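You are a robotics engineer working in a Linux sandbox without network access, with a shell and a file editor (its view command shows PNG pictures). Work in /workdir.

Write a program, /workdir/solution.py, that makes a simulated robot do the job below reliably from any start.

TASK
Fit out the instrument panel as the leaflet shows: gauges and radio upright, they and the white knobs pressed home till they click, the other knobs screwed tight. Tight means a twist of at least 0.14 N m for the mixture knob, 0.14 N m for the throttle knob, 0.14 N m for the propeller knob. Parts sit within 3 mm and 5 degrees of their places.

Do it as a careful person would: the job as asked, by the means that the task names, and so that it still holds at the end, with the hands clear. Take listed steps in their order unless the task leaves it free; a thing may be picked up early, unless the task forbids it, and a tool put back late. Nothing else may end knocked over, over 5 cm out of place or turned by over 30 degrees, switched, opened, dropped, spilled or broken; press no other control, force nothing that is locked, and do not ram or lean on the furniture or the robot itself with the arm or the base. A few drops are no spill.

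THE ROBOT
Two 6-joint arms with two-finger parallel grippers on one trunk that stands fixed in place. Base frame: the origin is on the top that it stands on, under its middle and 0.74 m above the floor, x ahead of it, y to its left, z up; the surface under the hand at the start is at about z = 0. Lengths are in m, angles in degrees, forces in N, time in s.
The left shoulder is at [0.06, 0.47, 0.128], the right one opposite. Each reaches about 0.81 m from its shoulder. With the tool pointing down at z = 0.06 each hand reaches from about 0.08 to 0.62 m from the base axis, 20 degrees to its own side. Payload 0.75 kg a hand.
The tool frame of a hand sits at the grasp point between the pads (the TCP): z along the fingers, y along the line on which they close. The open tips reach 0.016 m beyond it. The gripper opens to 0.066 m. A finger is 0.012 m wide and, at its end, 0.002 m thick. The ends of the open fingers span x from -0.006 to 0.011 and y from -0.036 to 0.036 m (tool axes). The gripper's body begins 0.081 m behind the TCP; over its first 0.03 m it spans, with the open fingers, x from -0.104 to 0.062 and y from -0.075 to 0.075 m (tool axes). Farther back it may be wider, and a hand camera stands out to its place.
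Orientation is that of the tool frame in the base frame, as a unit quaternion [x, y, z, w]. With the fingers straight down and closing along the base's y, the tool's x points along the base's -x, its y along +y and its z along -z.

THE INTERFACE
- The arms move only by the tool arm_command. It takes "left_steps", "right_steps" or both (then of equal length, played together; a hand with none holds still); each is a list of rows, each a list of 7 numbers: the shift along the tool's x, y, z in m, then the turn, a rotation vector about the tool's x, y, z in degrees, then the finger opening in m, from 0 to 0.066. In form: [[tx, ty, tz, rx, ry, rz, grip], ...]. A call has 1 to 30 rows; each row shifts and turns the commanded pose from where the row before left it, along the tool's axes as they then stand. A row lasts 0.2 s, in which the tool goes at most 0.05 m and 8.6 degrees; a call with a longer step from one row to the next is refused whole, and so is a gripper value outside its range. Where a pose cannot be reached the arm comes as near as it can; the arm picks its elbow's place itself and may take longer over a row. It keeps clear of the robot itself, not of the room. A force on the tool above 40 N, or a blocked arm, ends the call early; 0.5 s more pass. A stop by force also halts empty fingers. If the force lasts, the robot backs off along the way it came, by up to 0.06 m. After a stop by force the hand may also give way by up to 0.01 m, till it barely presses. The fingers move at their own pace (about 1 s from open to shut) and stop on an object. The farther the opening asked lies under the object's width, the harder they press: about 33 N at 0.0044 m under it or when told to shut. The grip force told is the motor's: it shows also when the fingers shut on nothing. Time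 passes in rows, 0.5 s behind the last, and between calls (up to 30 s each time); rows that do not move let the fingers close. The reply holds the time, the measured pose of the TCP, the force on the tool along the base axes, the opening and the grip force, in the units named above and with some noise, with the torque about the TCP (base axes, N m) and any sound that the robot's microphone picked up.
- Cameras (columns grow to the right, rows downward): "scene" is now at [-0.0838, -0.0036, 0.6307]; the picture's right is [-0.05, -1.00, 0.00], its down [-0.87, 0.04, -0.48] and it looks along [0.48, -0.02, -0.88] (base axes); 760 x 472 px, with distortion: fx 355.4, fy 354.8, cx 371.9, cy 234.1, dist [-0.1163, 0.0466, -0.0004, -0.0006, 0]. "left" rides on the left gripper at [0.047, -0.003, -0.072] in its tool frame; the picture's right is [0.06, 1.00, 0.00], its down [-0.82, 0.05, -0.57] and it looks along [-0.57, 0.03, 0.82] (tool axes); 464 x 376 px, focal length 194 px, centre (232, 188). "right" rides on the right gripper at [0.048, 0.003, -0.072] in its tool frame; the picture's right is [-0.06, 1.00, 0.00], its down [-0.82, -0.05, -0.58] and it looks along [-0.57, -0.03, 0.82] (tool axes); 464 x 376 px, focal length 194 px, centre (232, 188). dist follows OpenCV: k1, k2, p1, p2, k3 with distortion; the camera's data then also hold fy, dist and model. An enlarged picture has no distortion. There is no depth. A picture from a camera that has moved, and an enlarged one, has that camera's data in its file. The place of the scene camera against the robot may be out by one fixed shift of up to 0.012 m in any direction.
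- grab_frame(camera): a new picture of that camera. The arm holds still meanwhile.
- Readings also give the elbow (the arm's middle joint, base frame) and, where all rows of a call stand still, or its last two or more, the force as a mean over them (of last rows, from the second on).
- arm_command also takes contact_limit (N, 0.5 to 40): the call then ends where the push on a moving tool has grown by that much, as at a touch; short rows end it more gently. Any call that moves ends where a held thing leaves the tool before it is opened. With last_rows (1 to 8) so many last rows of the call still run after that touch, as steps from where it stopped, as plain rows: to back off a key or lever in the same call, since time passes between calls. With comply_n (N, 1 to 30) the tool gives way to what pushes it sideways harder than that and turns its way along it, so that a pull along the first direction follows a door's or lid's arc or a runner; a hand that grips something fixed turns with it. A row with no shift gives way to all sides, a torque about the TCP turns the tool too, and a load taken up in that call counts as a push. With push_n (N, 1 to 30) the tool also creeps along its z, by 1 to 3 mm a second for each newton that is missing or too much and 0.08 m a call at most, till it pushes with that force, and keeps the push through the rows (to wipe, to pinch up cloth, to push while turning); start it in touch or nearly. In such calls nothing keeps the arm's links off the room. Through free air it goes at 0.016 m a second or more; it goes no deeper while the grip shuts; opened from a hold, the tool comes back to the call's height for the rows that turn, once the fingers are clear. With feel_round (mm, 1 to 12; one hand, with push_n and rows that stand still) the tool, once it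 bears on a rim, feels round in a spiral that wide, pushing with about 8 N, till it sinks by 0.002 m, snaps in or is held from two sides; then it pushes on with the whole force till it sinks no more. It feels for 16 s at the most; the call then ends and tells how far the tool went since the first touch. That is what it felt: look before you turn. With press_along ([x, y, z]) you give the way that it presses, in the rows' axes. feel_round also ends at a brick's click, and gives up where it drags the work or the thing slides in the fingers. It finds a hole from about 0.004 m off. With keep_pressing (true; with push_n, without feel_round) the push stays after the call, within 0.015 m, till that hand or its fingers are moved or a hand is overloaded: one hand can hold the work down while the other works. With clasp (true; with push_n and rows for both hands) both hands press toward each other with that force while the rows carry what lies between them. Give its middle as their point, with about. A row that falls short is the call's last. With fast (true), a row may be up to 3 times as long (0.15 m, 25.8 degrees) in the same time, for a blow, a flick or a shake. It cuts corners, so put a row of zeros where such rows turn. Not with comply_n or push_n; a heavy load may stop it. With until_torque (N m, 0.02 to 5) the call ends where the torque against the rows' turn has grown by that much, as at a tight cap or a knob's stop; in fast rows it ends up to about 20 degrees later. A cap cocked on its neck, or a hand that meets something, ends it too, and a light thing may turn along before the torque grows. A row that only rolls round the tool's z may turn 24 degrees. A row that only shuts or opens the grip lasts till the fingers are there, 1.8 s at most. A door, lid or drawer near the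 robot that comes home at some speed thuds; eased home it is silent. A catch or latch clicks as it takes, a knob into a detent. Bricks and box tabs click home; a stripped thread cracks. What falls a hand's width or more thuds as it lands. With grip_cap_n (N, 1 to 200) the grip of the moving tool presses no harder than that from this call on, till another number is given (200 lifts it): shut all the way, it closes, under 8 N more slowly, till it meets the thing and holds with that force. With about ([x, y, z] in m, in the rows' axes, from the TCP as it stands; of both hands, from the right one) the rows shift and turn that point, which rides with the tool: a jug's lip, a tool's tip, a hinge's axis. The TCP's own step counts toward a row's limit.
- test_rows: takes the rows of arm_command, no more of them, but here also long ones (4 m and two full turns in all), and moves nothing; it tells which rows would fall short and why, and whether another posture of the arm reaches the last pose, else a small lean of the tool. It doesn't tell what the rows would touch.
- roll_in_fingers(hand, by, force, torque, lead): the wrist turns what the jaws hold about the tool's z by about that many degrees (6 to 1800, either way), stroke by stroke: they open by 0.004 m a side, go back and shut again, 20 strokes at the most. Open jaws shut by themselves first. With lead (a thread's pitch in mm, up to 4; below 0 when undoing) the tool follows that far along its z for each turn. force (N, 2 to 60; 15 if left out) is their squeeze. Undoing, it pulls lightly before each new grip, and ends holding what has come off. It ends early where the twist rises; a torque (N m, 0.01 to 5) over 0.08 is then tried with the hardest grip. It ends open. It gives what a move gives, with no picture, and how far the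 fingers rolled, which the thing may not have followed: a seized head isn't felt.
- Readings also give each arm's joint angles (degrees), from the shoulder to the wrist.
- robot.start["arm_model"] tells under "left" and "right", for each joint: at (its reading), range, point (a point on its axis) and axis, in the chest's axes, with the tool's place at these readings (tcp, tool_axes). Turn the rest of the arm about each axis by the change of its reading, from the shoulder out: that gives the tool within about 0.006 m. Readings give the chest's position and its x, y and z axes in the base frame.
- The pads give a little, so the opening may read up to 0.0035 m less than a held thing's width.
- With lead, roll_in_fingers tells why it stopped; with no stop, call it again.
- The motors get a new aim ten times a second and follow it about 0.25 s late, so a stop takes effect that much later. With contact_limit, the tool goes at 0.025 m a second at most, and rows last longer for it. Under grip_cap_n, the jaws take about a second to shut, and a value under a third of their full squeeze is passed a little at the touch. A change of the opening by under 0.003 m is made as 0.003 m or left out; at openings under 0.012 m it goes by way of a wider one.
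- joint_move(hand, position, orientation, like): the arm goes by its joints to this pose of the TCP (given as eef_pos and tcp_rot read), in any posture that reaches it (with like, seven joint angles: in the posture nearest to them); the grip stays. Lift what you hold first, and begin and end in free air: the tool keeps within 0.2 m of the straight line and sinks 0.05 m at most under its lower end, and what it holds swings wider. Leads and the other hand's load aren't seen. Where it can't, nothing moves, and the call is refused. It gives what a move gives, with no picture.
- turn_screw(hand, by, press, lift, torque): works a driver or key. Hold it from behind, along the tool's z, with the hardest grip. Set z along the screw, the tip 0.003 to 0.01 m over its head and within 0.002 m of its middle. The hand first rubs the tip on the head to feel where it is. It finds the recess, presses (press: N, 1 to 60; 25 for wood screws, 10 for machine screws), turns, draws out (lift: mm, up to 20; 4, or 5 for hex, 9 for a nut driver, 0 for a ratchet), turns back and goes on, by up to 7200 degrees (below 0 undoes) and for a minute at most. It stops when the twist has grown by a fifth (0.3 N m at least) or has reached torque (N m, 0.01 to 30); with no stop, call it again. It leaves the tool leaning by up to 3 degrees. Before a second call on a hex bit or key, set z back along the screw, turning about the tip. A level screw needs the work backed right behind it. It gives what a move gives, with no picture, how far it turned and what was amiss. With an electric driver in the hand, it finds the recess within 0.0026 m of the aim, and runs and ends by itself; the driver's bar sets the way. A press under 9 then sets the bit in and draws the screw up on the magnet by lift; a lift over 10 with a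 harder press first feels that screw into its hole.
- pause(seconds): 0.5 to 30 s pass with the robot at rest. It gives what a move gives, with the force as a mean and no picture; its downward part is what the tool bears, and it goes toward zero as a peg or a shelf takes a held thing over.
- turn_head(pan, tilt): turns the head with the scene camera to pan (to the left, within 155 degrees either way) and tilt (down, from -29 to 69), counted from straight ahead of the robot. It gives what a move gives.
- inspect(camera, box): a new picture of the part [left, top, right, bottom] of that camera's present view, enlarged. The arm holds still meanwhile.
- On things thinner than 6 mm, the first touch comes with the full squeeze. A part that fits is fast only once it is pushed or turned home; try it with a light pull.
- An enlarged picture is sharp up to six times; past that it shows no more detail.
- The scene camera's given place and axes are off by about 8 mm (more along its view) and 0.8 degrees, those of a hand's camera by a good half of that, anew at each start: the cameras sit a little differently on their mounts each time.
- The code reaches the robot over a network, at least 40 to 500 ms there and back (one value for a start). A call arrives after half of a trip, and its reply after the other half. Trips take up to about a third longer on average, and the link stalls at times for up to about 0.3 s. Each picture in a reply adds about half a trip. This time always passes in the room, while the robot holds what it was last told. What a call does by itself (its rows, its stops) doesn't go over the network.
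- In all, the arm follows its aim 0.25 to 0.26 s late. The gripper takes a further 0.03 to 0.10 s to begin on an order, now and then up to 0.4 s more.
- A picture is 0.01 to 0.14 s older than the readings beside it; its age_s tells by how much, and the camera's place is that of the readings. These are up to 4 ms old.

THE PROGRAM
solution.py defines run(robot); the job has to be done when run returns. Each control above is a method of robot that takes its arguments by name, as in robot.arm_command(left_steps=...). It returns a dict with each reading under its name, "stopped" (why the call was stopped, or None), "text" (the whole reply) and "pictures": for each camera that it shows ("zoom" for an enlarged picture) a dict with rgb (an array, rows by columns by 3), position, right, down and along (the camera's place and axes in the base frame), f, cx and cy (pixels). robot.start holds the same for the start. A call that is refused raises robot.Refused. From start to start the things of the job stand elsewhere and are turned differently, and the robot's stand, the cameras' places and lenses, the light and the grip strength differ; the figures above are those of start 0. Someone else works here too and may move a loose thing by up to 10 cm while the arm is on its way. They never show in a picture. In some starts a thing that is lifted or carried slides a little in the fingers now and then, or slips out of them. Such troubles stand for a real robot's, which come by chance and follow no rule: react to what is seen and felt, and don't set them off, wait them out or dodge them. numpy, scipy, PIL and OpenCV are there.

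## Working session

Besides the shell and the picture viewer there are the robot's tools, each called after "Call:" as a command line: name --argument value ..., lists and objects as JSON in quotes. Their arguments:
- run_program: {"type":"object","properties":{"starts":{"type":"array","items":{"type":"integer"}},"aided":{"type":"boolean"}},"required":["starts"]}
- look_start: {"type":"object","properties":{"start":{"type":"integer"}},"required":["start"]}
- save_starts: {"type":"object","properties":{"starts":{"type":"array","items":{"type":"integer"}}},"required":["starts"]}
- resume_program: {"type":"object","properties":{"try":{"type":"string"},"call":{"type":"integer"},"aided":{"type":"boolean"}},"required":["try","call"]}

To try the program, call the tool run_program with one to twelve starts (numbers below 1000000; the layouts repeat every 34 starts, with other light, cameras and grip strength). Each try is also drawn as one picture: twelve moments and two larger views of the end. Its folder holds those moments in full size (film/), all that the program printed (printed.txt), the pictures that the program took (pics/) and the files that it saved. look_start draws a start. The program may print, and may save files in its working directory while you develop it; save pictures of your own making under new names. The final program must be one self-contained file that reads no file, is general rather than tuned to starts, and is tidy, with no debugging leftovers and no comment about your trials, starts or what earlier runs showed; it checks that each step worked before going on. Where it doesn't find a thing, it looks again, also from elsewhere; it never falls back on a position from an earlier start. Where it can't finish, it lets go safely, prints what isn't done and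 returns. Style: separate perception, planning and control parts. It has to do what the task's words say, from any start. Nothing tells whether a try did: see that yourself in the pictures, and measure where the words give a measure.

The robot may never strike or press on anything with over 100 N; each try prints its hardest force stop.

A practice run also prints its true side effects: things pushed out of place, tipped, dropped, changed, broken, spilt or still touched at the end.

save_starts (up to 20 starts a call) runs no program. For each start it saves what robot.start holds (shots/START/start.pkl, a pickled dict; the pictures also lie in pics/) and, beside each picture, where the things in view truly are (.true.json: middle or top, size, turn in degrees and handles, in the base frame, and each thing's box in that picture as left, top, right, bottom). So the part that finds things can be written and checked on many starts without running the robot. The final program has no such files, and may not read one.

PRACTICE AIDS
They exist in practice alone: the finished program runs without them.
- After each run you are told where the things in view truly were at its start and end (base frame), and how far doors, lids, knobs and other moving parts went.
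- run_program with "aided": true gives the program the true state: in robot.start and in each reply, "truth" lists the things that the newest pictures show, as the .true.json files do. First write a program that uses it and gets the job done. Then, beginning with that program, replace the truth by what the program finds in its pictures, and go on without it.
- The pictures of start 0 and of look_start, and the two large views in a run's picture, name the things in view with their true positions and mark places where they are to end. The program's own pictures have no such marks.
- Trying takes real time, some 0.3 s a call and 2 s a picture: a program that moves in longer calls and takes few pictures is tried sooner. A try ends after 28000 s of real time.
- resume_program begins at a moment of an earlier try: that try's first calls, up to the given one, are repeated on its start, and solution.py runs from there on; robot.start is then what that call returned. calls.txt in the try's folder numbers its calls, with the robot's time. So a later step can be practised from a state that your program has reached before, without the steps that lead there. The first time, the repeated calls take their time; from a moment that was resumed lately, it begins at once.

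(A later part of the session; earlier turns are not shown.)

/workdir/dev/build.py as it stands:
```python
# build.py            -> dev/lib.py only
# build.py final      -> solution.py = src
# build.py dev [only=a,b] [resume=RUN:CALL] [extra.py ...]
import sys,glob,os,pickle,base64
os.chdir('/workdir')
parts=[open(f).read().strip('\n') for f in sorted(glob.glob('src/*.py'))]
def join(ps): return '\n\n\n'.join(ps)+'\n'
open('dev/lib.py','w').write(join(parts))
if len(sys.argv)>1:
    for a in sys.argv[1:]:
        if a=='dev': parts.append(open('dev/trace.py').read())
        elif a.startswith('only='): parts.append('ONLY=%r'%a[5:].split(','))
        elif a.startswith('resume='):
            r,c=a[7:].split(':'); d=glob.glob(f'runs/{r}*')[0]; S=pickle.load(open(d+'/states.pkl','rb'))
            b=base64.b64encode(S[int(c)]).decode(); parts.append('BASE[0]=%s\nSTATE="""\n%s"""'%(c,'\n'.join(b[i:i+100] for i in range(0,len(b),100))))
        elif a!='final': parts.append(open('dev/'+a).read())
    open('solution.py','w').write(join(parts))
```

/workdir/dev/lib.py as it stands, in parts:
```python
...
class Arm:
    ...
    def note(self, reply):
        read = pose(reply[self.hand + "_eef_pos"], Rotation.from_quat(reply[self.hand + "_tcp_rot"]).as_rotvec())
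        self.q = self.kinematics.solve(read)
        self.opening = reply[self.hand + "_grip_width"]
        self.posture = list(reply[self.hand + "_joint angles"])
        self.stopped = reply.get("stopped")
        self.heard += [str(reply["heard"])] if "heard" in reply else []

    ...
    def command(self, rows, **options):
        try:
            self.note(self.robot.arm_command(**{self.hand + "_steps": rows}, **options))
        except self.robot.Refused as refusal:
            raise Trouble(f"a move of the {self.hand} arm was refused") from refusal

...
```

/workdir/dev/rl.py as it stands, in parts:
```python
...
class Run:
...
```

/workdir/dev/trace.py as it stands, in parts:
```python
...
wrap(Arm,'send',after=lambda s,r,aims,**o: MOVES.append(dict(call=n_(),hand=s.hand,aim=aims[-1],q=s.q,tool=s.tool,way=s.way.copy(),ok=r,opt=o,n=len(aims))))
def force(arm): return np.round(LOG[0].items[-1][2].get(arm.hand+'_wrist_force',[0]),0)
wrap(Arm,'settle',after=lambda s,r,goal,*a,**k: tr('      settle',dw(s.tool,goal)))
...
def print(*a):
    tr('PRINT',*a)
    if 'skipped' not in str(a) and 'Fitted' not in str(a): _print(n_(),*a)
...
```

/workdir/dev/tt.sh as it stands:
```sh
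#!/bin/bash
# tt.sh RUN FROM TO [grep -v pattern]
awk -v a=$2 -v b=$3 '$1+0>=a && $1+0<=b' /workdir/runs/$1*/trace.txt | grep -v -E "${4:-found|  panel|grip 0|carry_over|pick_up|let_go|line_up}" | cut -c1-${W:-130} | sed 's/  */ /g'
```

View /workdir/tmp/m.png

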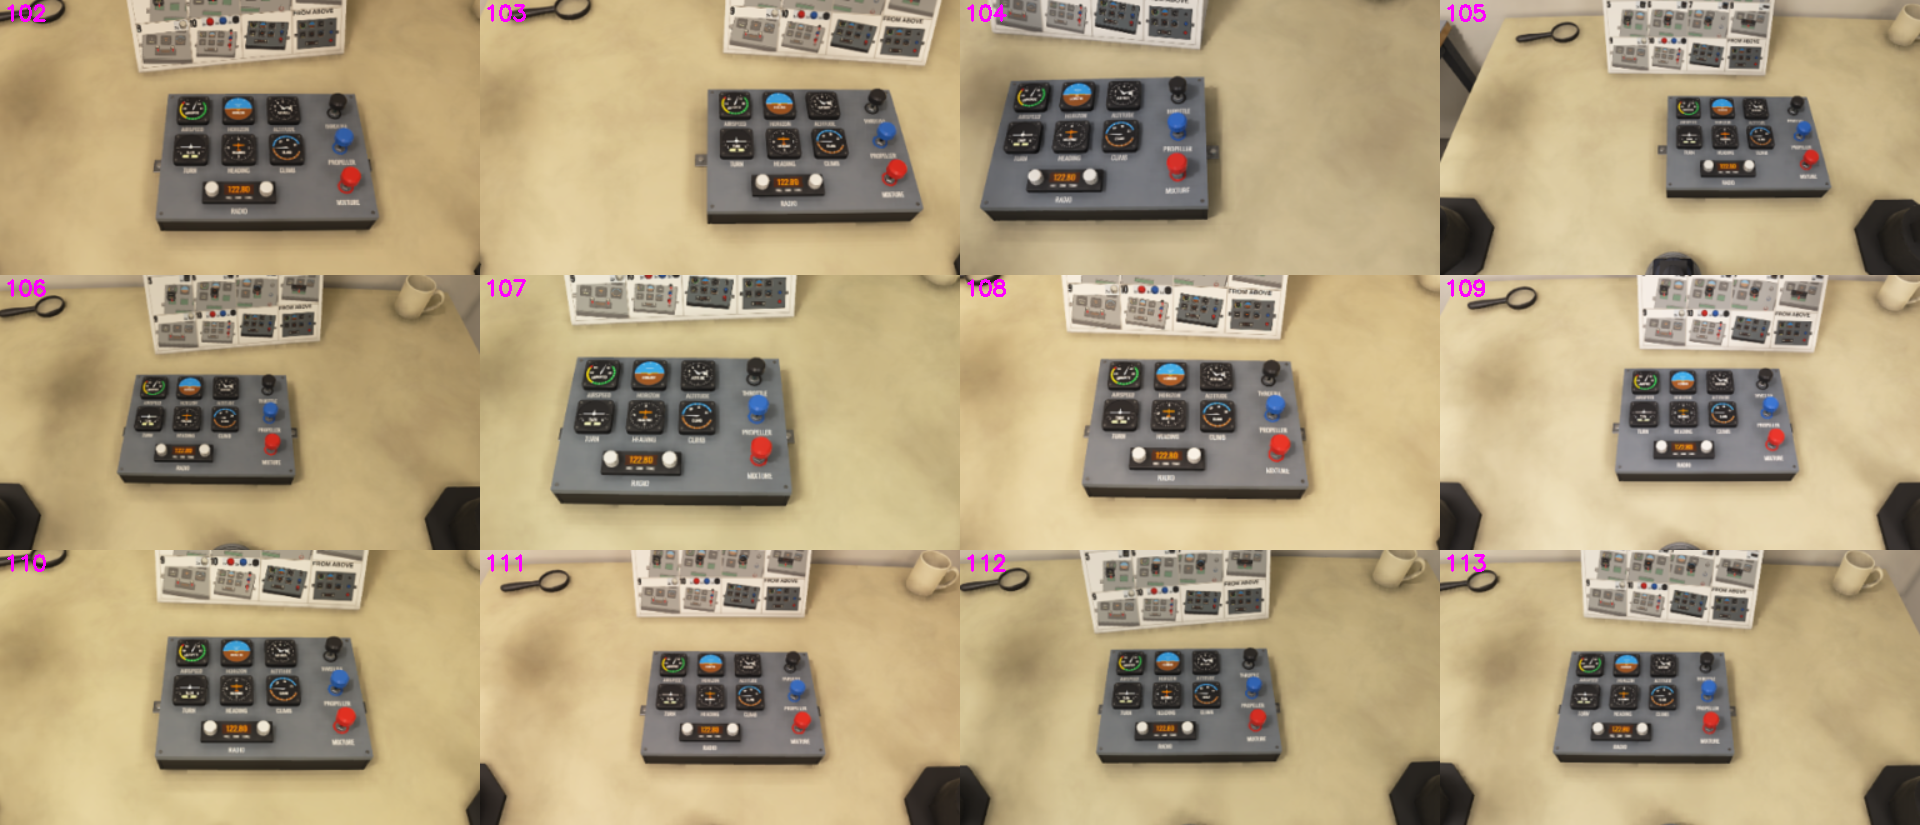

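```bash
cd /workdir/dev; python3 build.py dev; echo ok
```

```text
ok
```

Call:
run_program --starts '[112,104,110,114,115,116,117,118,119,120,121,123]' --aided true

```text
start 112: the program ran to its end; ended at 1021 s after 722 calls; force stops 4, the hardest at 40 N; side effects: none; picture: runs/034_start112/film.png
truly, at the start (base frame, m): airspeed gauge middle [0.517, 0.313, 0.017], turned -71.0 degrees; horizon gauge middle [0.121, -0.025, 0.023], turned 163.0 degrees; altitude gauge middle [0.447, 0.144, 0.02], turned 57.0 degrees; turn gauge middle [0.248, 0.452, 0.018], turned 28.0 degrees; heading gauge middle [0.12, 0.303, 0.021], turned -94.0 degrees; climb gauge middle [0.296, 0.301, 0.015], turned 30.0 degrees; radio module middle [0.235, -0.275, 0.016], turned 153.0 degrees; radio knob middle [0.338, -0.251, 0.007], turned -89.0 degrees; radio knob middle [0.415, -0.216, 0.007], turned -126.0 degrees; mixture knob middle [0.26, -0.443, 0.01], turned 62.0 degrees; throttle knob middle [0.388, -0.407, 0.01], turned -37.0 degrees; propeller knob middle [0.112, -0.158, 0.01], turned 114.0 degrees; leaflet middle [0.616, 0.025, 0.133], turned -84.0 degrees
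truly, at the end (base frame, m): airspeed gauge middle [0.366, 0.118, 0.047], turned -90.0 degrees; horizon gauge middle [0.366, 0.042, 0.041], turned -90.0 degrees; altitude gauge middle [0.366, -0.034, 0.044], turned -90.0 degrees; turn gauge middle [0.288, 0.118, 0.045], turned -90.0 degrees; heading gauge middle [0.288, 0.042, 0.042], turned -90.0 degrees; climb gauge middle [0.288, -0.034, 0.048], turned -90.0 degrees; radio module middle [0.212, 0.042, 0.049], turned -90.0 degrees; radio knob middle [0.212, 0.002, 0.07], turned -142.0 degrees; radio knob middle [0.212, 0.082, 0.07], turned 174.0 degrees; mixture knob middle [0.224, -0.122, 0.084], turned -148.0 degrees; throttle knob middle [0.364, -0.122, 0.084], turned 113.0 degrees; propeller knob middle [0.294, -0.122, 0.084], turned 81.0 degrees
80 Trouble: the horizon gauge is not where the hand expects it

start 104: the program ran to its end; ended at 1187 s after 727 calls; force stops 3, the hardest at 40 N; side effects: none; picture: runs/034_start104/film.png
truly, at the start (base frame, m): airspeed gauge middle [0.203, 0.38, 0.017], turned -46.0 degrees; horizon gauge middle [0.42, 0.429, 0.023], turned -6.0 degrees; altitude gauge middle [0.536, 0.513, 0.02], turned -166.0 degrees; turn gauge middle [0.459, 0.338, 0.018], turned 41.0 degrees; heading gauge middle [0.307, 0.412, 0.021], turned -78.0 degrees; climb gauge middle [0.217, 0.555, 0.015], turned -171.0 degrees; radio module middle [0.339, -0.24, 0.016], turned 3.0 degrees; radio knob middle [0.487, -0.22, 0.007], turned 161.0 degrees; radio knob middle [0.534, -0.082, 0.007], turned 39.0 degrees; mixture knob middle [0.486, -0.094, 0.01], turned 7.0 degrees; throttle knob middle [0.469, 0.006, 0.01], turned -106.0 degrees; propeller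 knob middle [0.08, -0.077, 0.01], turned 4.0 degrees; leaflet middle [0.64, 0.184, 0.133], turned -98.0 degrees
truly, at the end (base frame, m): airspeed gauge middle [0.366, 0.268, 0.047], turned -90.0 degrees; horizon gauge middle [0.366, 0.192, 0.041], turned -90.0 degrees; altitude gauge middle [0.366, 0.116, 0.044], turned -90.0 degrees; turn gauge middle [0.288, 0.268, 0.045], turned -90.0 degrees; heading gauge middle [0.288, 0.192, 0.042], turned -90.0 degrees; climb gauge middle [0.288, 0.116, 0.048], turned -90.0 degrees; radio module middle [0.212, 0.192, 0.049], turned -90.0 degrees; radio knob middle [0.212, 0.152, 0.07], turned -177.0 degrees; radio knob middle [0.212, 0.232, 0.07], turned 7.0 degrees; mixture knob middle [0.224, 0.028, 0.084], turned 157.0 degrees; throttle knob middle [0.364, 0.028, 0.084], turned 70.0 degrees; propeller knob middle [0.294, 0.028, 0.084], turned -148.0 degrees
51 Trouble: the fingers do not hold the airspeed gauge

start 110: the program ran to its end; ended at 1102 s after 675 calls; force stops 3, the hardest at 43 N; side effects: none; picture: runs/034_start110/film.png
truly, at the start (base frame, m): airspeed gauge middle [0.136, 0.018, 0.017], turned 143.0 degrees; horizon gauge middle [0.475, 0.296, 0.023], turned 179.0 degrees; altitude gauge middle [0.458, 0.063, 0.02], turned 174.0 degrees; turn gauge middle [0.366, 0.193, 0.018], turned -26.0 degrees; heading gauge middle [0.14, 0.338, 0.021], turned 124.0 degrees; climb gauge middle [0.237, 0.186, 0.015], turned 13.0 degrees; radio module middle [0.406, -0.438, 0.016], turned 53.0 degrees; radio knob middle [0.322, -0.38, 0.007], turned 106.0 degrees; radio knob middle [0.449, -0.281, 0.007], turned -158.0 degrees; mixture knob middle [0.028, -0.149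, 0.01], turned -83.0 degrees; throttle knob middle [0.249, -0.272, 0.01], turned -166.0 degrees; propeller knob middle [0.383, -0.256, 0.01], turned -136.0 degrees; leaflet middle [0.632, -0.059, 0.133], turned -92.0 degrees
truly, at the end (base frame, m): airspeed gauge middle [0.366, 0.068, 0.047], turned -90.0 degrees; horizon gauge middle [0.366, -0.008, 0.041], turned -90.0 degrees; altitude gauge middle [0.366, -0.084, 0.044], turned -90.0 degrees; turn gauge middle [0.288, 0.068, 0.045], turned -90.0 degrees; heading gauge middle [0.288, -0.008, 0.042], turned -90.0 degrees; climb gauge middle [0.288, -0.084, 0.048], turned -90.0 degrees; radio module middle [0.212, -0.008, 0.049], turned -90.0 degrees; radio knob middle [0.212, 0.032, 0.07], turned -107.0 degrees; radio knob middle [0.212, -0.048, 0.07], turned -39.0 degrees; mixture knob middle [0.224, -0.172, 0.084], turned 5.0 degrees; throttle knob middle [0.364, -0.172, 0.084], turned 69.0 degrees; propeller knob middle [0.294, -0.172, 0.084], turned -71.0 degrees
52 Trouble: the airspeed gauge is not where the hand expects it
68 Trouble: the fingers do not hold the airspeed gauge
315 Trouble: the climb gauge is not where the hand expects it

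start 114: the program ran to its end; ended at 1003 s after 657 calls; force stops 1, the hardest at 40 N; side effects: none; picture: runs/034_start114/film.png
truly, at the start (base frame, m): airspeed gauge middle [0.338, 0.393, 0.017], turned -141.0 degrees; horizon gauge middle [0.268, 0.29, 0.023], turned 113.0 degrees; altitude gauge middle [0.25, 0.505, 0.02], turned -65.0 degrees; turn gauge middle [0.161, 0.323, 0.018], turned 175.0 degrees; heading gauge middle [0.063, 0.104, 0.021], turned -96.0 degrees; climb gauge middle [0.528, 0.393, 0.015], turned -160.0 degrees; radio module middle [0.403, -0.233, 0.016], turned -128.0 degrees; radio knob middle [0.429, 0.013, 0.007], turned 100.0 degrees; radio knob middle [0.136, -0.22, 0.007], turned 105.0 degrees; mixture knob middle [0.198, -0.363, 0.01], turned -165.0 degrees; throttle knob middle [0.12, -0.279, 0.01], turned 55.0 degrees; propeller knob middle [0.302, -0.194, 0.01], turned -49.0 degrees; leaflet middle [0.653, 0.025, 0.133], turned -84.0 degrees
truly, at the end (base frame, m): airspeed gauge middle [0.366, 0.168, 0.047], turned -90.0 degrees; horizon gauge middle [0.366, 0.092, 0.041], turned -90.0 degrees; altitude gauge middle [0.366, 0.016, 0.044], turned -90.0 degrees; turn gauge middle [0.288, 0.168, 0.045], turned -90.0 degrees; heading gauge middle [0.288, 0.092, 0.042], turned -90.0 degrees; climb gauge middle [0.288, 0.016, 0.048], turned -90.0 degrees; radio module middle [0.212, 0.092, 0.049], turned -90.0 degrees; radio knob middle [0.212, 0.052, 0.07], turned 131.0 degrees; radio knob middle [0.212, 0.132, 0.07], turned 44.0 degrees; mixture knob middle [0.224, -0.072, 0.084], turned -69.0 degrees; throttle knob middle [0.364, -0.072, 0.084], turned 114.0 degrees; propeller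 knob middle [0.294, -0.072, 0.084], turned 42.0 degrees

start 115: the program ran to its end; ended at 1167 s after 748 calls; force stops 6, the hardest at 40 N; side effects: none; picture: runs/034_start115/film.png
truly, at the start (base frame, m): airspeed gauge middle [0.458, 0.204, 0.017], turned -170.0 degrees; horizon gauge middle [0.253, 0.323, 0.023], turned -73.0 degrees; altitude gauge middle [0.136, 0.319, 0.02], turned -111.0 degrees; turn gauge middle [0.372, 0.285, 0.018], turned -18.0 degrees; heading gauge middle [0.276, 0.48, 0.021], turned 133.0 degrees; climb gauge middle [0.441, 0.414, 0.015], turned 112.0 degrees; radio module middle [0.404, -0.387, 0.016], turned 2.0 degrees; radio knob middle [0.442, 0.114, 0.007], turned -7.0 degrees; radio knob middle [0.356, -0.17, 0.007], turned 21.0 degrees; mixture knob middle [0.203, -0.184, 0.01], turned 59.0 degrees; throttle knob middle [0.262, -0.354, 0.01], turned 84.0 degrees; propeller knob middle [0.436, -0.156, 0.01], turned -143.0 degrees; leaflet middle [0.62, 0.128, 0.133], turned -95.0 degrees
truly, at the end (base frame, m): airspeed gauge middle [0.366, 0.168, 0.047], turned -90.0 degrees; horizon gauge middle [0.366, 0.092, 0.041], turned -90.0 degrees; altitude gauge middle [0.366, 0.016, 0.044], turned -90.0 degrees; turn gauge middle [0.288, 0.168, 0.045], turned -90.0 degrees; heading gauge middle [0.288, 0.092, 0.042], turned -90.0 degrees; climb gauge middle [0.288, 0.016, 0.048], turned -90.0 degrees; radio module middle [0.212, 0.092, 0.049], turned -90.0 degrees; radio knob middle [0.212, 0.052, 0.07], turned 25.0 degrees; radio knob middle [0.212, 0.132, 0.07], turned 138.0 degrees; mixture knob middle [0.224, -0.072, 0.084], turned 149.0 degrees; throttle knob middle [0.364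, -0.072, 0.084], turned -154.0 degrees; propeller knob middle [0.294, -0.072, 0.084], turned -114.0 degrees
210 Trouble: the left arm was stopped on its way
477 Trouble: the tuning knob is not where the hand expects it

start 116: the program ran to its end; ended at 882 s after 708 calls; force stops 2, the hardest at 40 N; side effects: none; picture: runs/034_start116/film.png
truly, at the start (base frame, m): airspeed gauge middle [0.224, 0.314, 0.017], turned -162.0 degrees; horizon gauge middle [0.134, 0.313, 0.023], turned 31.0 degrees; altitude gauge middle [0.577, 0.277, 0.02], turned 140.0 degrees; turn gauge middle [0.463, 0.098, 0.018], turned 96.0 degrees; heading gauge middle [0.1, 0.114, 0.021], turned 39.0 degrees; climb gauge middle [0.474, 0.392, 0.015], turned -132.0 degrees; radio module middle [0.086, -0.213, 0.016], turned -68.0 degrees; radio knob middle [0.246, -0.285, 0.007], turned 33.0 degrees; radio knob middle [0.129, -0.066, 0.007], turned -69.0 degrees; mixture knob middle [0.261, -0.176, 0.01], turned -140.0 degrees; throttle knob middle [0.165, -0.268, 0.01], turned -101.0 degrees; propeller knob middle [0.186, -0.352, 0.01], turned -100.0 degrees; leaflet middle [0.633, -0.001, 0.133], turned -82.0 degrees
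truly, at the end (base frame, m): airspeed gauge middle [0.366, 0.168, 0.047], turned -90.0 degrees; horizon gauge middle [0.366, 0.092, 0.041], turned -90.0 degrees; altitude gauge middle [0.366, 0.016, 0.044], turned -90.0 degrees; turn gauge middle [0.288, 0.168, 0.045], turned -90.0 degrees; heading gauge middle [0.288, 0.092, 0.042], turned -90.0 degrees; climb gauge middle [0.288, 0.016, 0.048], turned -90.0 degrees; radio module middle [0.212, 0.092, 0.049], turned -90.0 degrees; radio knob middle [0.2, 0.047, 0.071], turned -61.0 degrees; radio knob middle [0.212, 0.132, 0.07], turned 142.0 degrees; mixture knob middle [0.224, -0.072, 0.084], turned -79.0 degrees; throttle knob middle [0.364, -0.072, 0.084], turned -14.0 degrees; propeller knob middle [0.294, -0.072, 0.084], turned -10.0 degrees
461 Trouble: the tuning knob is not where the hand expects it
471 Trouble: no hand can take the tuning knob
483 Trouble: no hand can take the tuning knob
495 Trouble: no hand can take the tuning knob
507 Trouble: no hand can take the tuning knob
507 Not done: the tuning knob: no hand can take the tuning knob

start 117: the program ran to its end; ended at 1141 s after 776 calls; force stops 6, the hardest at 40 N; side effects: none; picture: runs/034_start117/film.png
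truly, at the start (base frame, m): airspeed gauge middle [0.288, 0.379, 0.017], turned -84.0 degrees; horizon gauge middle [0.074, 0.255, 0.023], turned -72.0 degrees; altitude gauge middle [0.194, 0.34, 0.02], turned -91.0 degrees; turn gauge middle [0.437, 0.283, 0.018], turned 66.0 degrees; heading gauge middle [0.439, 0.403, 0.021], turned 11.0 degrees; climb gauge middle [0.319, 0.275, 0.015], turned -33.0 degrees; radio module middle [0.398, -0.211, 0.016], turned -36.0 degrees; radio knob middle [0.219, -0.225, 0.007], turned -42.0 degrees; radio knob middle [0.158, -0.362, 0.007], turned -120.0 degrees; mixture knob middle [0.458, 0.043, 0.01], turned 16.0 degrees; throttle knob middle [0.154, -0.293, 0.01], turned 98.0 degrees; propeller knob middle [0.065, -0.122, 0.01], turned 89.0 degrees; leaflet middle [0.646, -0.038, 0.133], turned -86.0 degrees
truly, at the end (base frame, m): airspeed gauge middle [0.366, 0.168, 0.047], turned -90.0 degrees; horizon gauge middle [0.366, 0.092, 0.041], turned -90.0 degrees; altitude gauge middle [0.366, 0.016, 0.044], turned -90.0 degrees; turn gauge middle [0.288, 0.168, 0.045], turned -90.0 degrees; heading gauge middle [0.288, 0.092, 0.042], turned -90.0 degrees; climb gauge middle [0.288, 0.016, 0.048], turned -90.0 degrees; radio module middle [0.212, 0.092, 0.049], turned -90.0 degrees; radio knob middle [0.212, 0.052, 0.07], turned 75.0 degrees; radio knob middle [0.212, 0.132, 0.07], turned -90.0 degrees; mixture knob middle [0.224, -0.072, 0.084], turned -135.0 degrees; throttle knob middle [0.364, -0.072, 0.084], turned -173.0 degrees; propeller knob middle [0.294, -0.072, 0.084], turned 149.0 degrees
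244 Trouble: the heading gauge has swung in the fingers
261 Trouble: the heading gauge is not where the hand expects it
379 Trouble: the radio is not where the hand expects it

start 118: the program ran to its end; ended at 1010 s after 658 calls; force stops 4, the hardest at 41 N; side effects: none; picture: runs/034_start118/film.png
truly, at the start (base frame, m): airspeed gauge middle [0.192, 0.336, 0.017], turned -137.0 degrees; horizon gauge middle [0.296, 0.308, 0.023], turned -176.0 degrees; altitude gauge middle [0.567, 0.347, 0.02], turned -1.0 degrees; turn gauge middle [0.49, 0.233, 0.018], turned 139.0 degrees; heading gauge middle [0.043, 0.273, 0.021], turned 21.0 degrees; climb gauge middle [0.036, 0.17, 0.015], turned -160.0 degrees; radio module middle [0.2, -0.325, 0.016], turned 48.0 degrees; radio knob middle [0.324, -0.302, 0.007], turned 158.0 degrees; radio knob middle [0.479, -0.309, 0.007], turned 81.0 degrees; mixture knob middle [0.255, -0.177, 0.01], turned -2.0 degrees; throttle knob middle [0.335, -0.172, 0.01], turned 136.0 degrees; propeller knob middle [0.298, -0.42, 0.01], turned 40.0 degrees; leaflet middle [0.612, -0.056, 0.133], turned -101.0 degrees
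truly, at the end (base frame, m): airspeed gauge middle [0.366, 0.168, 0.047], turned -90.0 degrees; horizon gauge middle [0.366, 0.092, 0.041], turned -90.0 degrees; altitude gauge middle [0.366, 0.016, 0.044], turned -90.0 degrees; turn gauge middle [0.288, 0.168, 0.045], turned -90.0 degrees; heading gauge middle [0.288, 0.092, 0.042], turned -90.0 degrees; climb gauge middle [0.288, 0.016, 0.048], turned -90.0 degrees; radio module middle [0.212, 0.092, 0.049], turned -90.0 degrees; radio knob middle [0.212, 0.132, 0.07], turned 158.0 degrees; radio knob middle [0.212, 0.052, 0.07], turned -38.0 degrees; mixture knob middle [0.224, -0.072, 0.084], turned 54.0 degrees; throttle knob middle [0.364, -0.072, 0.084], turned 7.0 degrees; propeller knob middle [0.294, -0.072, 0.084], turned 159.0 degrees

start 119: the program ran to its end; ended at 1256 s after 809 calls; force stops 7, the hardest at 40 N; side effects: none; picture: runs/034_start119/film.png
truly, at the start (base frame, m): airspeed gauge middle [0.272, 0.488, 0.017], turned -109.0 degrees; horizon gauge middle [0.11, 0.603, 0.023], turned 4.0 degrees; altitude gauge middle [0.468, 0.494, 0.02], turned 162.0 degrees; turn gauge middle [0.267, 0.394, 0.018], turned -10.0 degrees; heading gauge middle [0.379, 0.463, 0.021], turned 106.0 degrees; climb gauge middle [0.015, 0.256, 0.015], turned 41.0 degrees; radio module middle [0.369, -0.186, 0.016], turned 1.0 degrees; radio knob middle [0.442, -0.031, 0.007], turned -49.0 degrees; radio knob middle [0.396, -0.136, 0.007], turned -161.0 degrees; mixture knob middle [0.051, -0.224, 0.01], turned -147.0 degrees; throttle knob middle [0.254, -0.079, 0.01], turned -83.0 degrees; propeller knob middle [0.184, -0.273, 0.01], turned -92.0 degrees; mug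 middle [0.69, -0.41, 0.048], turned -110.0 degrees
truly, at the end (base frame, m): airspeed gauge middle [0.366, 0.268, 0.047], turned -90.0 degrees; horizon gauge middle [0.366, 0.192, 0.041], turned -90.0 degrees; altitude gauge middle [0.366, 0.116, 0.044], turned -90.0 degrees; turn gauge middle [0.288, 0.268, 0.045], turned -90.0 degrees; heading gauge middle [0.288, 0.192, 0.042], turned -90.0 degrees; climb gauge middle [0.288, 0.116, 0.048], turned -90.0 degrees; radio module middle [0.212, 0.192, 0.049], turned -90.0 degrees; radio knob middle [0.212, 0.152, 0.07], turned -172.0 degrees; radio knob middle [0.212, 0.232, 0.07], turned 171.0 degrees; mixture knob middle [0.224, 0.028, 0.084], turned 59.0 degrees; throttle knob middle [0.364, 0.028, 0.084], turned 36.0 degrees; propeller knob middle [0.294, 0.028, 0.084], turned 4.0 degrees
74 Trouble: the airspeed gauge has swung in the fingers

start 120: the program ran to its end; ended at 900 s after 649 calls; force stops 0; side effects: none; picture: runs/034_start120/film.png
truly, at the start (base frame, m): airspeed gauge middle [0.407, 0.073, 0.017], turned 55.0 degrees; horizon gauge middle [0.266, 0.184, 0.023], turned 93.0 degrees; altitude gauge middle [0.315, 0.076, 0.02], turned -26.0 degrees; turn gauge middle [0.43, 0.196, 0.018], turned 157.0 degrees; heading gauge middle [0.17, 0.071, 0.021], turned -7.0 degrees; climb gauge middle [0.325, 0.281, 0.015], turned 99.0 degrees; radio module middle [0.069, -0.153, 0.016], turned 89.0 degrees; radio knob middle [0.488, -0.299, 0.007], turned -82.0 degrees; radio knob middle [0.338, -0.56, 0.007], turned -28.0 degrees; mixture knob middle [0.224, -0.472, 0.01], turned 72.0 degrees; throttle knob middle [0.106, -0.268, 0.01], turned 176.0 degrees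; propeller knob middle [0.372, -0.462, 0.01], turned 16.0 degrees; leaflet middle [0.647, -0.209, 0.133], turned -88.0 degrees
truly, at the end (base frame, m): airspeed gauge middle [0.366, -0.032, 0.047], turned -90.0 degrees; horizon gauge middle [0.366, -0.108, 0.042], turned -90.0 degrees; altitude gauge middle [0.366, -0.184, 0.044], turned -90.0 degrees; turn gauge middle [0.288, -0.032, 0.045], turned -90.0 degrees; heading gauge middle [0.288, -0.108, 0.042], turned -90.0 degrees; climb gauge middle [0.288, -0.184, 0.048], turned -90.0 degrees; radio module middle [0.212, -0.108, 0.049], turned -90.0 degrees; radio knob middle [0.212, -0.068, 0.07], turned 7.0 degrees; radio knob middle [0.212, -0.148, 0.07], turned 151.0 degrees; mixture knob middle [0.224, -0.272, 0.084], turned -169.0 degrees; throttle knob middle [0.364, -0.272, 0.084], turned -95.0 degrees; propeller knob middle [0.294, -0.272, 0.084], turned 136.0 degrees

start 121: the program ran to its end; ended at 1141 s after 713 calls; force stops 3, the hardest at 40 N; side effects: none; picture: runs/034_start121/film.png
truly, at the start (base frame, m): airspeed gauge middle [0.24, 0.333, 0.017], turned -9.0 degrees; horizon gauge middle [0.531, 0.132, 0.023], turned 109.0 degrees; altitude gauge middle [0.467, -0.054, 0.02], turned -12.0 degrees; turn gauge middle [0.491, 0.291, 0.018], turned 66.0 degrees; heading gauge middle [0.115, 0.209, 0.021], turned -3.0 degrees; climb gauge middle [0.373, 0.169, 0.015], turned -74.0 degrees; radio module middle [0.449, -0.158, 0.016], turned 102.0 degrees; radio knob middle [0.487, -0.346, 0.007], turned 116.0 degrees; radio knob middle [0.477, -0.285, 0.007], turned -100.0 degrees; mixture knob middle [0.351, -0.386, 0.01], turned 18.0 degrees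; throttle knob middle [0.121, -0.229, 0.01], turned 0.0 degrees; propeller knob middle [0.198, -0.445, 0.01], turned 108.0 degrees; leaflet middle [0.628, -0.154, 0.133], turned -91.0 degrees
truly, at the end (base frame, m): airspeed gauge middle [0.366, -0.032, 0.047], turned -90.0 degrees; horizon gauge middle [0.366, -0.108, 0.041], turned -90.0 degrees; altitude gauge middle [0.366, -0.184, 0.044], turned -90.0 degrees; turn gauge middle [0.288, -0.032, 0.045], turned -90.0 degrees; heading gauge middle [0.288, -0.108, 0.042], turned -90.0 degrees; climb gauge middle [0.288, -0.184, 0.048], turned -90.0 degrees; radio module middle [0.212, -0.108, 0.049], turned -90.0 degrees; radio knob middle [0.212, -0.148, 0.07], turned -64.0 degrees; radio knob middle [0.212, -0.068, 0.07], turned 79.0 degrees; mixture knob middle [0.224, -0.272, 0.084], turned 112.0 degrees; throttle knob middle [0.364, -0.272, 0.084], turned -60.0 degrees; propeller knob middle [0.294, -0.272, 0.084], turned -170.0 degrees
91 Trouble: the horizon gauge is not where the hand expects it

start 123: the program ran to its end; ended at 1042 s after 808 calls; force stops 2, the hardest at 44 N; side effects: none; picture: runs/034_start123/film.png
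truly, at the start (base frame, m): airspeed gauge middle [0.228, 0.297, 0.017], turned -47.0 degrees; horizon gauge middle [0.147, 0.18, 0.023], turned -170.0 degrees; altitude gauge middle [0.255, 0.198, 0.02], turned -134.0 degrees; turn gauge middle [0.356, 0.327, 0.018], turned 168.0 degrees; heading gauge middle [0.022, 0.196, 0.021], turned 150.0 degrees; climb gauge middle [0.019, -0.098, 0.015], turned 70.0 degrees; radio module middle [0.177, -0.325, 0.016], turned -90.0 degrees; radio knob middle [0.26, -0.365, 0.007], turned -178.0 degrees; radio knob middle [0.41, -0.286, 0.007], turned -11.0 degrees; mixture knob middle [0.068, -0.321, 0.01], turned -171.0 degrees; throttle knob middle [0.331, -0.284, 0.01], turned 75.0 degrees; propeller knob middle [0.361, -0.367, 0.01], turned -68.0 degrees; leaflet middle [0.583, -0.144, 0.133], turned -83.0 degrees
truly, at the end (base frame, m): airspeed gauge middle [0.316, 0.068, 0.047], turned -90.0 degrees; horizon gauge middle [0.316, -0.008, 0.041], turned -90.0 degrees; altitude gauge middle [0.316, -0.084, 0.044], turned -90.0 degrees; turn gauge middle [0.238, 0.068, 0.045], turned -90.0 degrees; heading gauge middle [0.238, -0.008, 0.042], turned -90.0 degrees; climb gauge middle [0.238, -0.084, 0.048], turned -90.0 degrees; radio module middle [0.162, -0.008, 0.049], turned -90.0 degrees; radio knob middle [0.162, -0.048, 0.07], turned -31.0 degrees; radio knob middle [0.162, 0.032, 0.07], turned 142.0 degrees; mixture knob middle [0.174, -0.172, 0.084], turned -105.0 degrees; throttle knob middle [0.314, -0.172, 0.084], turned 163.0 degrees; propeller knob middle [0.244, -0.172, 0.084], turned 47.0 degrees
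87 Trouble: the airspeed gauge has swung in the fingers
613 Trouble: the fingers do not hold the mixture knob
629 Trouble: the fingers do not hold the mixture knob
```

```bash
cd /workdir/dev; W=170 ./tt.sh 034_start116 440 472 'found|XXX' | head -50; echo; grep -n "PART" ../runs/034_start120/trace.txt | head -4; python3 rl.py 034_start116 445-463
```

```text
 440 settle [-0.3 -0.2 0.2 1.0 -0.6 0.3]
 441 measure tuning knob 8.2/9.1 (212 46 89.6 y0 l1.7) moved [-0.3 -0.5 -0.3 0.2 -0.6 -0.0]
 441 snaps_in
 441 drops_in
 443 measure tuning knob 8.6/9.0 (212 46 79.6 y-0 l2.2) moved [-0.3 -0.0 0.0 -0.0 -0.4 -0.0]
 443 over home [-0.3 -0.6 2.5 1.4 -1.7 0.1]
 445 press 10 [1. 2. 4.] (208 47 87.8 y-1 l3.4)
 446 press 17 [ 3. 7. 14.] (207 47 87.4 y-1 l3.2)
 447 press 24 [ 7. 16. 20.] (207 47 85.9 y-1 l2.6)
 449 measure tuning knob 7.8/9.9 (210 45 80.6 y-1 l2.9) moved [2.2 -1.3 -1.7 -0.1 0.6 0.0]
 449 over home [-2.2 -2.4 3.5 0.8 2.8 -0.9]
 449 let_go
 450 grip 0.0331 -> 0.0333
 452 check_seat
 453 panel [-0.5 0.2 -0.1 -0.0 -0.0 -0.0]
 454 measure tuning knob 4.1/12.0 (211 45 79.6 y-90 l0.3) moved [-1.2 -2.8 2.6 -0.2 0.2 -0.0]
 454 give_up
 456 grip 0.0333 -> 0.0333
 458 grip 0.0331 -> 0.0333
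 459 check_seat
 460 panel [-0.4 0.1 0.0 -0.0 0.0 -0.0]
 461 measure tuning knob 4.2/12.0 (212 44 78.6 y-90 l0.2) moved [-0.8 -3.6 1.6 0.1 0.2 -0.0]
 461 PRINT Trouble: the tuning knob is not where the hand expects it
 461 look_round
 461 survey
 462 travel right (270 -500 300.0 y0 l0.0) [-0.1 -0.1 0.2 0.1 0.0 -0.2]
 470 search_panel
 471 PRINT Trouble: no hand can take the tuning knob
 471 look_round
 472 travel right (181 42 206.2 y180 l20.0) [0.5 -0.3 -1.3 -0.1 0.3 -0.3]

29:  35 PART airspeed gauge call 35 t=79 real 226
64:  64 PART horizon gauge call 64 t=114 real 259
103: 110 PART altitude gauge call 110 t=178 real 369
136: 142 PART turn gauge call 142 t=212 real 407
```

View /workdir/tmp/m.png

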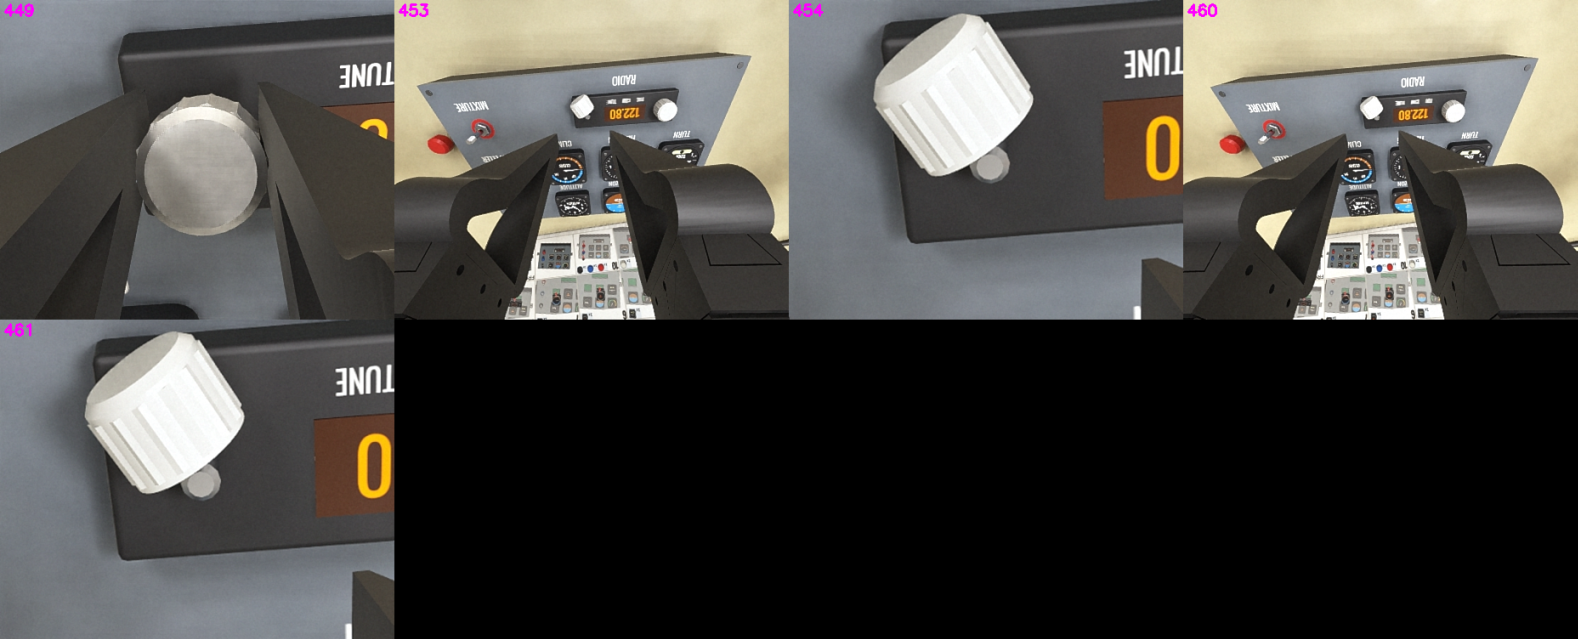

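```bash
cd /workdir/dev; cat > t_c.py <<'E'
from rl import *
R=Run(sys.argv[1]); h=sys.argv[4]; nm=sys.argv[5]; 
for i in range(int(sys.argv[2]),int(sys.argv[3])+1):
    n,k,r=R.L[i]
    t=[(x['centre'],x['tilt']) for x in r.get('truth',[]) if x['name'].startswith(nm)]
    if len(t)>1 and h+'_eef_pos' in r: t=[min(t,key=lambda x:np.linalg.norm(np.subtract(x[0],r[h+'_eef_pos'])[:2]))]
    if n!='arm_command': print(i,n,t); continue
    print(i,len(k[h+'_steps']),(np.sum(k[h+'_steps'],0)[:6]*[1e3,1e3,1e3,1,1,1]).round(1),(np.array(r[h+'_eef_pos'])*1e3).round(1),r[h+'_wrist_force'],r[h+'_grip_width'],r[h+'_joint angles'],t,r.get('heard',''),(r.get('stopped') or '')[:50])
E
python3 t_c.py 034_start116 440 453 right "radio knob"; echo; W=170 ./tt.sh 034_start120 80 110 'found|XXX' | head -50
```

```text
440 2 [ 1.2 -1.2  3.7  0.3  0.1 -0.1] [214.8  50.   89.7] [-1.0, -4.5, 3.4] 0.0174 [76.4, 40.4, 0.0, 55.5, -8.3, 83.2, 80.3] [([0.21, 0.052, 0.084], 12)]  
441 inspect [([0.21, 0.052, 0.084], 12), ([0.212, 0.132, 0.07], 0)]
442 4 [-0.8 -0.5 11.2 -0.4 -0.   0.5] [215.2  49.6  79.4] [3.1, 15.9, 14.4] 0.0174 [76.4, 40.4, 0.0, 57.5, -8.3, 80.8, 80.5] [([0.211, 0.052, 0.074], 12)]  
443 inspect [([0.211, 0.052, 0.074], 12), ([0.212, 0.132, 0.07], 0)]
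444 2 [ -5.5   2.7 -12.5  -0.    1.5   0.5] [217.3  51.2  88.1] [-6.7, -24.8, -3.4] 0.0174 [75.8, 41.2, 0.0, 54.3, -7.1, 83.7, 80.0] [([0.213, 0.053, 0.083], 11)]  
445 1 [ 8.  -3.3  7.5  1.   1.3  0.1] [213.2  49.9  83.8] [0.6, 2.3, 4.1] 0.0174 [75.8, 41.3, 0.0, 54.7, -5.9, 83.8, 80.0] [([0.208, 0.052, 0.079], 9)]  
446 1 [ 4.8 -2.3 10.4  1.2  1.2 -0. ] [212.5  49.9  83.3] [3.4, 7.0, 13.7] 0.0174 [75.7, 41.1, 0.0, 55.1, -5.5, 83.5, 80.1] [([0.207, 0.052, 0.079], 10)]  
447 1 [ 5.2 -2.2 10.4  1.2  1.3  0. ] [211.9  49.6  81.7] [7.1, 15.9, 20.0] 0.0177 [75.4, 41.1, 0.0, 55.4, -4.7, 83.3, 80.0] [([0.207, 0.052, 0.078], 18)]  
448 1 [-11.2   3.8 -30.1  -3.6  -1.7   0.5] [211.   48.8  81.7] [-4.9, -17.0, -5.2] 0.0174 [75.5, 41.2, 0.0, 55.2, -4.6, 83.7, 79.9] [([0.206, 0.051, 0.078], 21)]  
449 inspect [([0.206, 0.051, 0.078], 21), ([0.212, 0.132, 0.07], 0)]
450 2 [0. 0. 0. 0. 0. 0.] [211.4  48.7  82.1] [-3.6, -10.8, -2.3] 0.0333 [75.4, 41.2, 0.0, 55.1, -4.6, 83.9, 79.9] [([0.2, 0.047, 0.071], 90)]  
451 4 [  1.1   1.5 -64.3  -0.2   0.2   0.1] [208.   48.4 149.2] [-6.0, -23.2, -7.5] 0.0333 [75.7, 39.5, 0.0, 45.3, -4.4, 94.2, 79.9] [([0.2, 0.047, 0.071], 90)]  
452 joint_move [([0.2, 0.047, 0.071], 90)]
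453 grab_frame [([0.2, 0.047, 0.071], 90), ([0.212, 0.132, 0.07], 0)]

 84 settle [0.4 -1.4 1.6 -0.3 0.2 0.3]
 85 measure horizon gauge 10.0/10.0 (367 -115 101.0 y-90 l0.3) moved [0.2 0.0 -0.2 0.0 -0.2 0.0]
 86 panel [0.1 0.1 -0.3 0.0 0.0 0.0]
 92 settle [0.8 -1.1 3.3 0.1 0.4 -0.1]
 93 measure horizon gauge 10.0/10.0 (368 -115 103.3 y-90 l0.3) moved [0.1 -0.2 0.3 0.0 -0.2 0.1]
 94 panel [0.0 0.2 -0.2 0.0 0.0 0.0]
 98 settle [0.4 -0.5 0.3 0.3 0.6 0.2]
 99 measure horizon gauge 10.0/10.0 (367 -114 100.2 y-90 l0.6) moved [0.0 -0.4 0.2 0.1 -0.1 -0.1]
 99 snaps_in
 99 drops_in
 101 measure horizon gauge 10.0/10.0 (366 -113 85.4 y-90 l0.3) moved [0.1 -0.2 -0.3 0.1 -0.1 0.1]
 101 over home [-0.7 0.1 23.0 0.3 -0.1 -0.1]
 102 measure horizon gauge 10.0/10.0 (366 -113 85.3 y-90 l0.3) moved [0.0 0.0 -0.1 0.0 -0.0 0.0]
 102 over home [-0.7 0.1 22.9 0.3 -0.1 -0.1]
 104 ! snap None
 104 press 10 [ 3. -11. 8.] (367 -103 65.7 y89 l34.4)
 105 ! pop None
 105 let_go
 106 grip 0.066 -> 0.0655
 108 check_seat
 109 panel [0.2 0.2 -0.1 0.0 0.0 0.0]
 110 measure horizon gauge 12.0/12.0 (367 -113 63.3 y-90 l0.7) moved [0.0 0.1 0.9 0.3 0.6 -0.4]
 110 seat [0.0 0.1 0.9 0.3 0.6 -0.4]
 110 PRINT Fitted the horizon gauge
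 110 PART altitude gauge call 110 t=178 real 369
 110 LEG altitude gauge right tilt -12 w 0.054 merit 23 (314 70 39.0 y-26 l0.0) -> (367 -190 62.5 y-90 l0.0) home
 110 pick_up
```

```bash
cd /workdir/dev; W=130 ./tt.sh 034_start116 415 440 'found|XXX|  panel' | head -50; python3 t_c.py 034_start116 424 439 right "radio knob" | grep -v -E "inspect|grab" | cut -c1-170; echo;  python3 t_c.py 034_start120 100 107 right "horizon" | grep -v -E "inspect|grab"
```

```text
 421 settle [0.5 -0.2 0.3 -0.1 0.1 -0.1]
 422 measure tuning knob 8.6/8.9 (213 47 89.9 y-0 l0.1) moved [-0.5 0.0 0.1 0.3 0.0 -0.0]
 422 snaps_in
 422 drops_in
 424 measure tuning knob 8.6/8.9 (212 48 84.4 y-0 l0.5) moved [-0.5 -0.1 0.0 0.1 0.1 0.0]
 424 over home [-0.3 0.3 7.4 0.5 0.2 -0.1]
 425 ! None stopped in row 3 (right hand): it sank and bears again, or is held from two sides
 425 felt [0.0, -0.0007, -0.0065]
 426 measure tuning knob 8.6/8.8 (212 47 78.1 y-0 l1.3) moved [-0.7 0.1 0.2 -0.1 0.1 0.0]
 426 over home [-0.5 -0.2 1.1 1.3 -0.2 -0.1]
 428 press 10 [-1. -1. 4.] (211 48 89.2 y-0 l1.1)
 429 press 17 [ 6. 15. 16.] (211 47 86.3 y-0 l0.7)
 430 press 24 [ 8. 20. 11.] (212 46 81.4 y-1 l0.8)
 432 measure tuning knob 7.9/9.1 (214 47 78.9 y-1 l6.4) moved [1.8 -0.3 -0.4 -0.2 5.8 0.1]
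 432 over home [1.0 -0.7 2.0 0.4 6.4 -0.5]
 435 measure tuning knob 8.1/8.9 (214 48 113.1 y-1 l5.1) moved [-0.5 -0.1 0.0 -0.2 -0.9 -0.0]
 435 line_up
 440 settle [-0.3 -0.2 0.2 1.0 -0.6 0.3]
425 3 [0. 0. 0. 0. 0. 0.] [217.6  49.6  76.6] [-1.4, -5.7, 0.0] 0.0177 [74.3, 42.3, 0.0, 54.1, -3.2, 83.9, 78.0] [([0.212, 0.052, 0.072], 1)]  stopped in row 3 (right han
427 1 [ 0.7  3.3 -6.5  0.5 -0.5 -0.3] [217.4  51.6  87.6] [-6.0, -23.7, -3.1] 0.0177 [74.6, 42.4, 0.0, 51.9, -3.7, 85.9, 78.2] [([0.212, 0.054, 0.082], 1)]  
428 1 [ 3.1 -4.3  8.4  1.1  1.   0.4] [215.9  50.7  84.9] [-1.1, -0.8, 3.8] 0.0177 [74.6, 42.7, 0.0, 51.8, -3.4, 86.2, 78.2] [([0.21, 0.053, 0.08], 1)]  
429 1 [ 2.8 -2.1 10.5  1.2  0.8 -0. ] [216.   49.5  82. ] [5.7, 15.4, 15.7] 0.0177 [74.4, 42.7, 0.0, 52.4, -3.0, 86.0, 78.3] [([0.211, 0.052, 0.077], 7)]  
430 1 [ 2.7 -2.1 10.5  1.2  0.8 -0. ] [217.   49.1  77. ] [8.5, 20.2, 11.4] 0.0174 [74.1, 42.9, 0.0, 52.9, -2.6, 85.4, 78.3] [([0.211, 0.052, 0.072], 6)]  
431 1 [ -7.2   3.6 -24.8  -3.1  -1.4   0.3] [216.7  49.4  77.9] [-4.7, -17.3, -5.4] 0.0174 [74.2, 43.0, 0.0, 52.6, -2.6, 85.7, 78.2] [([0.211, 0.052, 0.073], 6)]  
433 1 [ 0.5  0.1 -1.2 -0.  -0.  -0.1] [216.5  49.3  79.2] [3.1, 9.7, 1.6] 0.0174 [74.2, 43.0, 0.0, 52.4, -2.6, 85.9, 78.3] [([0.211, 0.052, 0.075], 6)]  
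434 2 [ -2.3   2.6 -51.3  -3.5  -1.    0.3] [216.6  51.  112.2] [0.7, 1.4, -8.1] 0.0174 [74.3, 41.2, 0.0, 49.3, -2.8, 89.1, 78.3] [([0.212, 0.053, 0.108], 7)]  
436 3 [ 5.  -2.3 37.6  2.7 -4.8 -0.9] [215.4  51.4 103.5] [0.0, 3.6, 5.7] 0.0174 [76.4, 40.2, 0.0, 53.2, -8.2, 85.2, 80.2] [([0.211, 0.053, 0.098], 12)]  
438 5 [-0.1 -2.2 13.9  0.2  0.1 -0.1] [215.7  50.3  88.4] [0.6, 4.5, 6.0] 0.0174 [76.4, 40.2, 0.0, 56.0, -8.4, 82.4, 80.4] [([0.211, 0.052, 0.084], 12)]  
439 2 [ 2.3  1.2 -4.6 -0.1 -0.  -0.2] [215.3  50.   90.2] [-5.1, -24.1, -3.9] 0.0174 [76.4, 40.4, 0.0, 55.4, -8.3, 83.2, 80.4] [([0.211, 0.052, 0.085], 12)]  
Traceback (most recent call last):
  File "/workdir/dev/t_c.py", line 8, in <module>
    print(i,len(k[h+'_steps']),(np.sum(k[h+'_steps'],0)[:6]*[1e3,1e3,1e3,1,1,1]).round(1),(np.array(r[h+'_eef_pos'])*1e3).round(1),r[h+'_wrist_force'],r[h+'_grip_width'],r[h+'_joint angles'],t,r.get('heard',''),(r.get('stopped') or '')[:50])
                ~^^^^^^^^^^^^
KeyError: 'right_steps'
```

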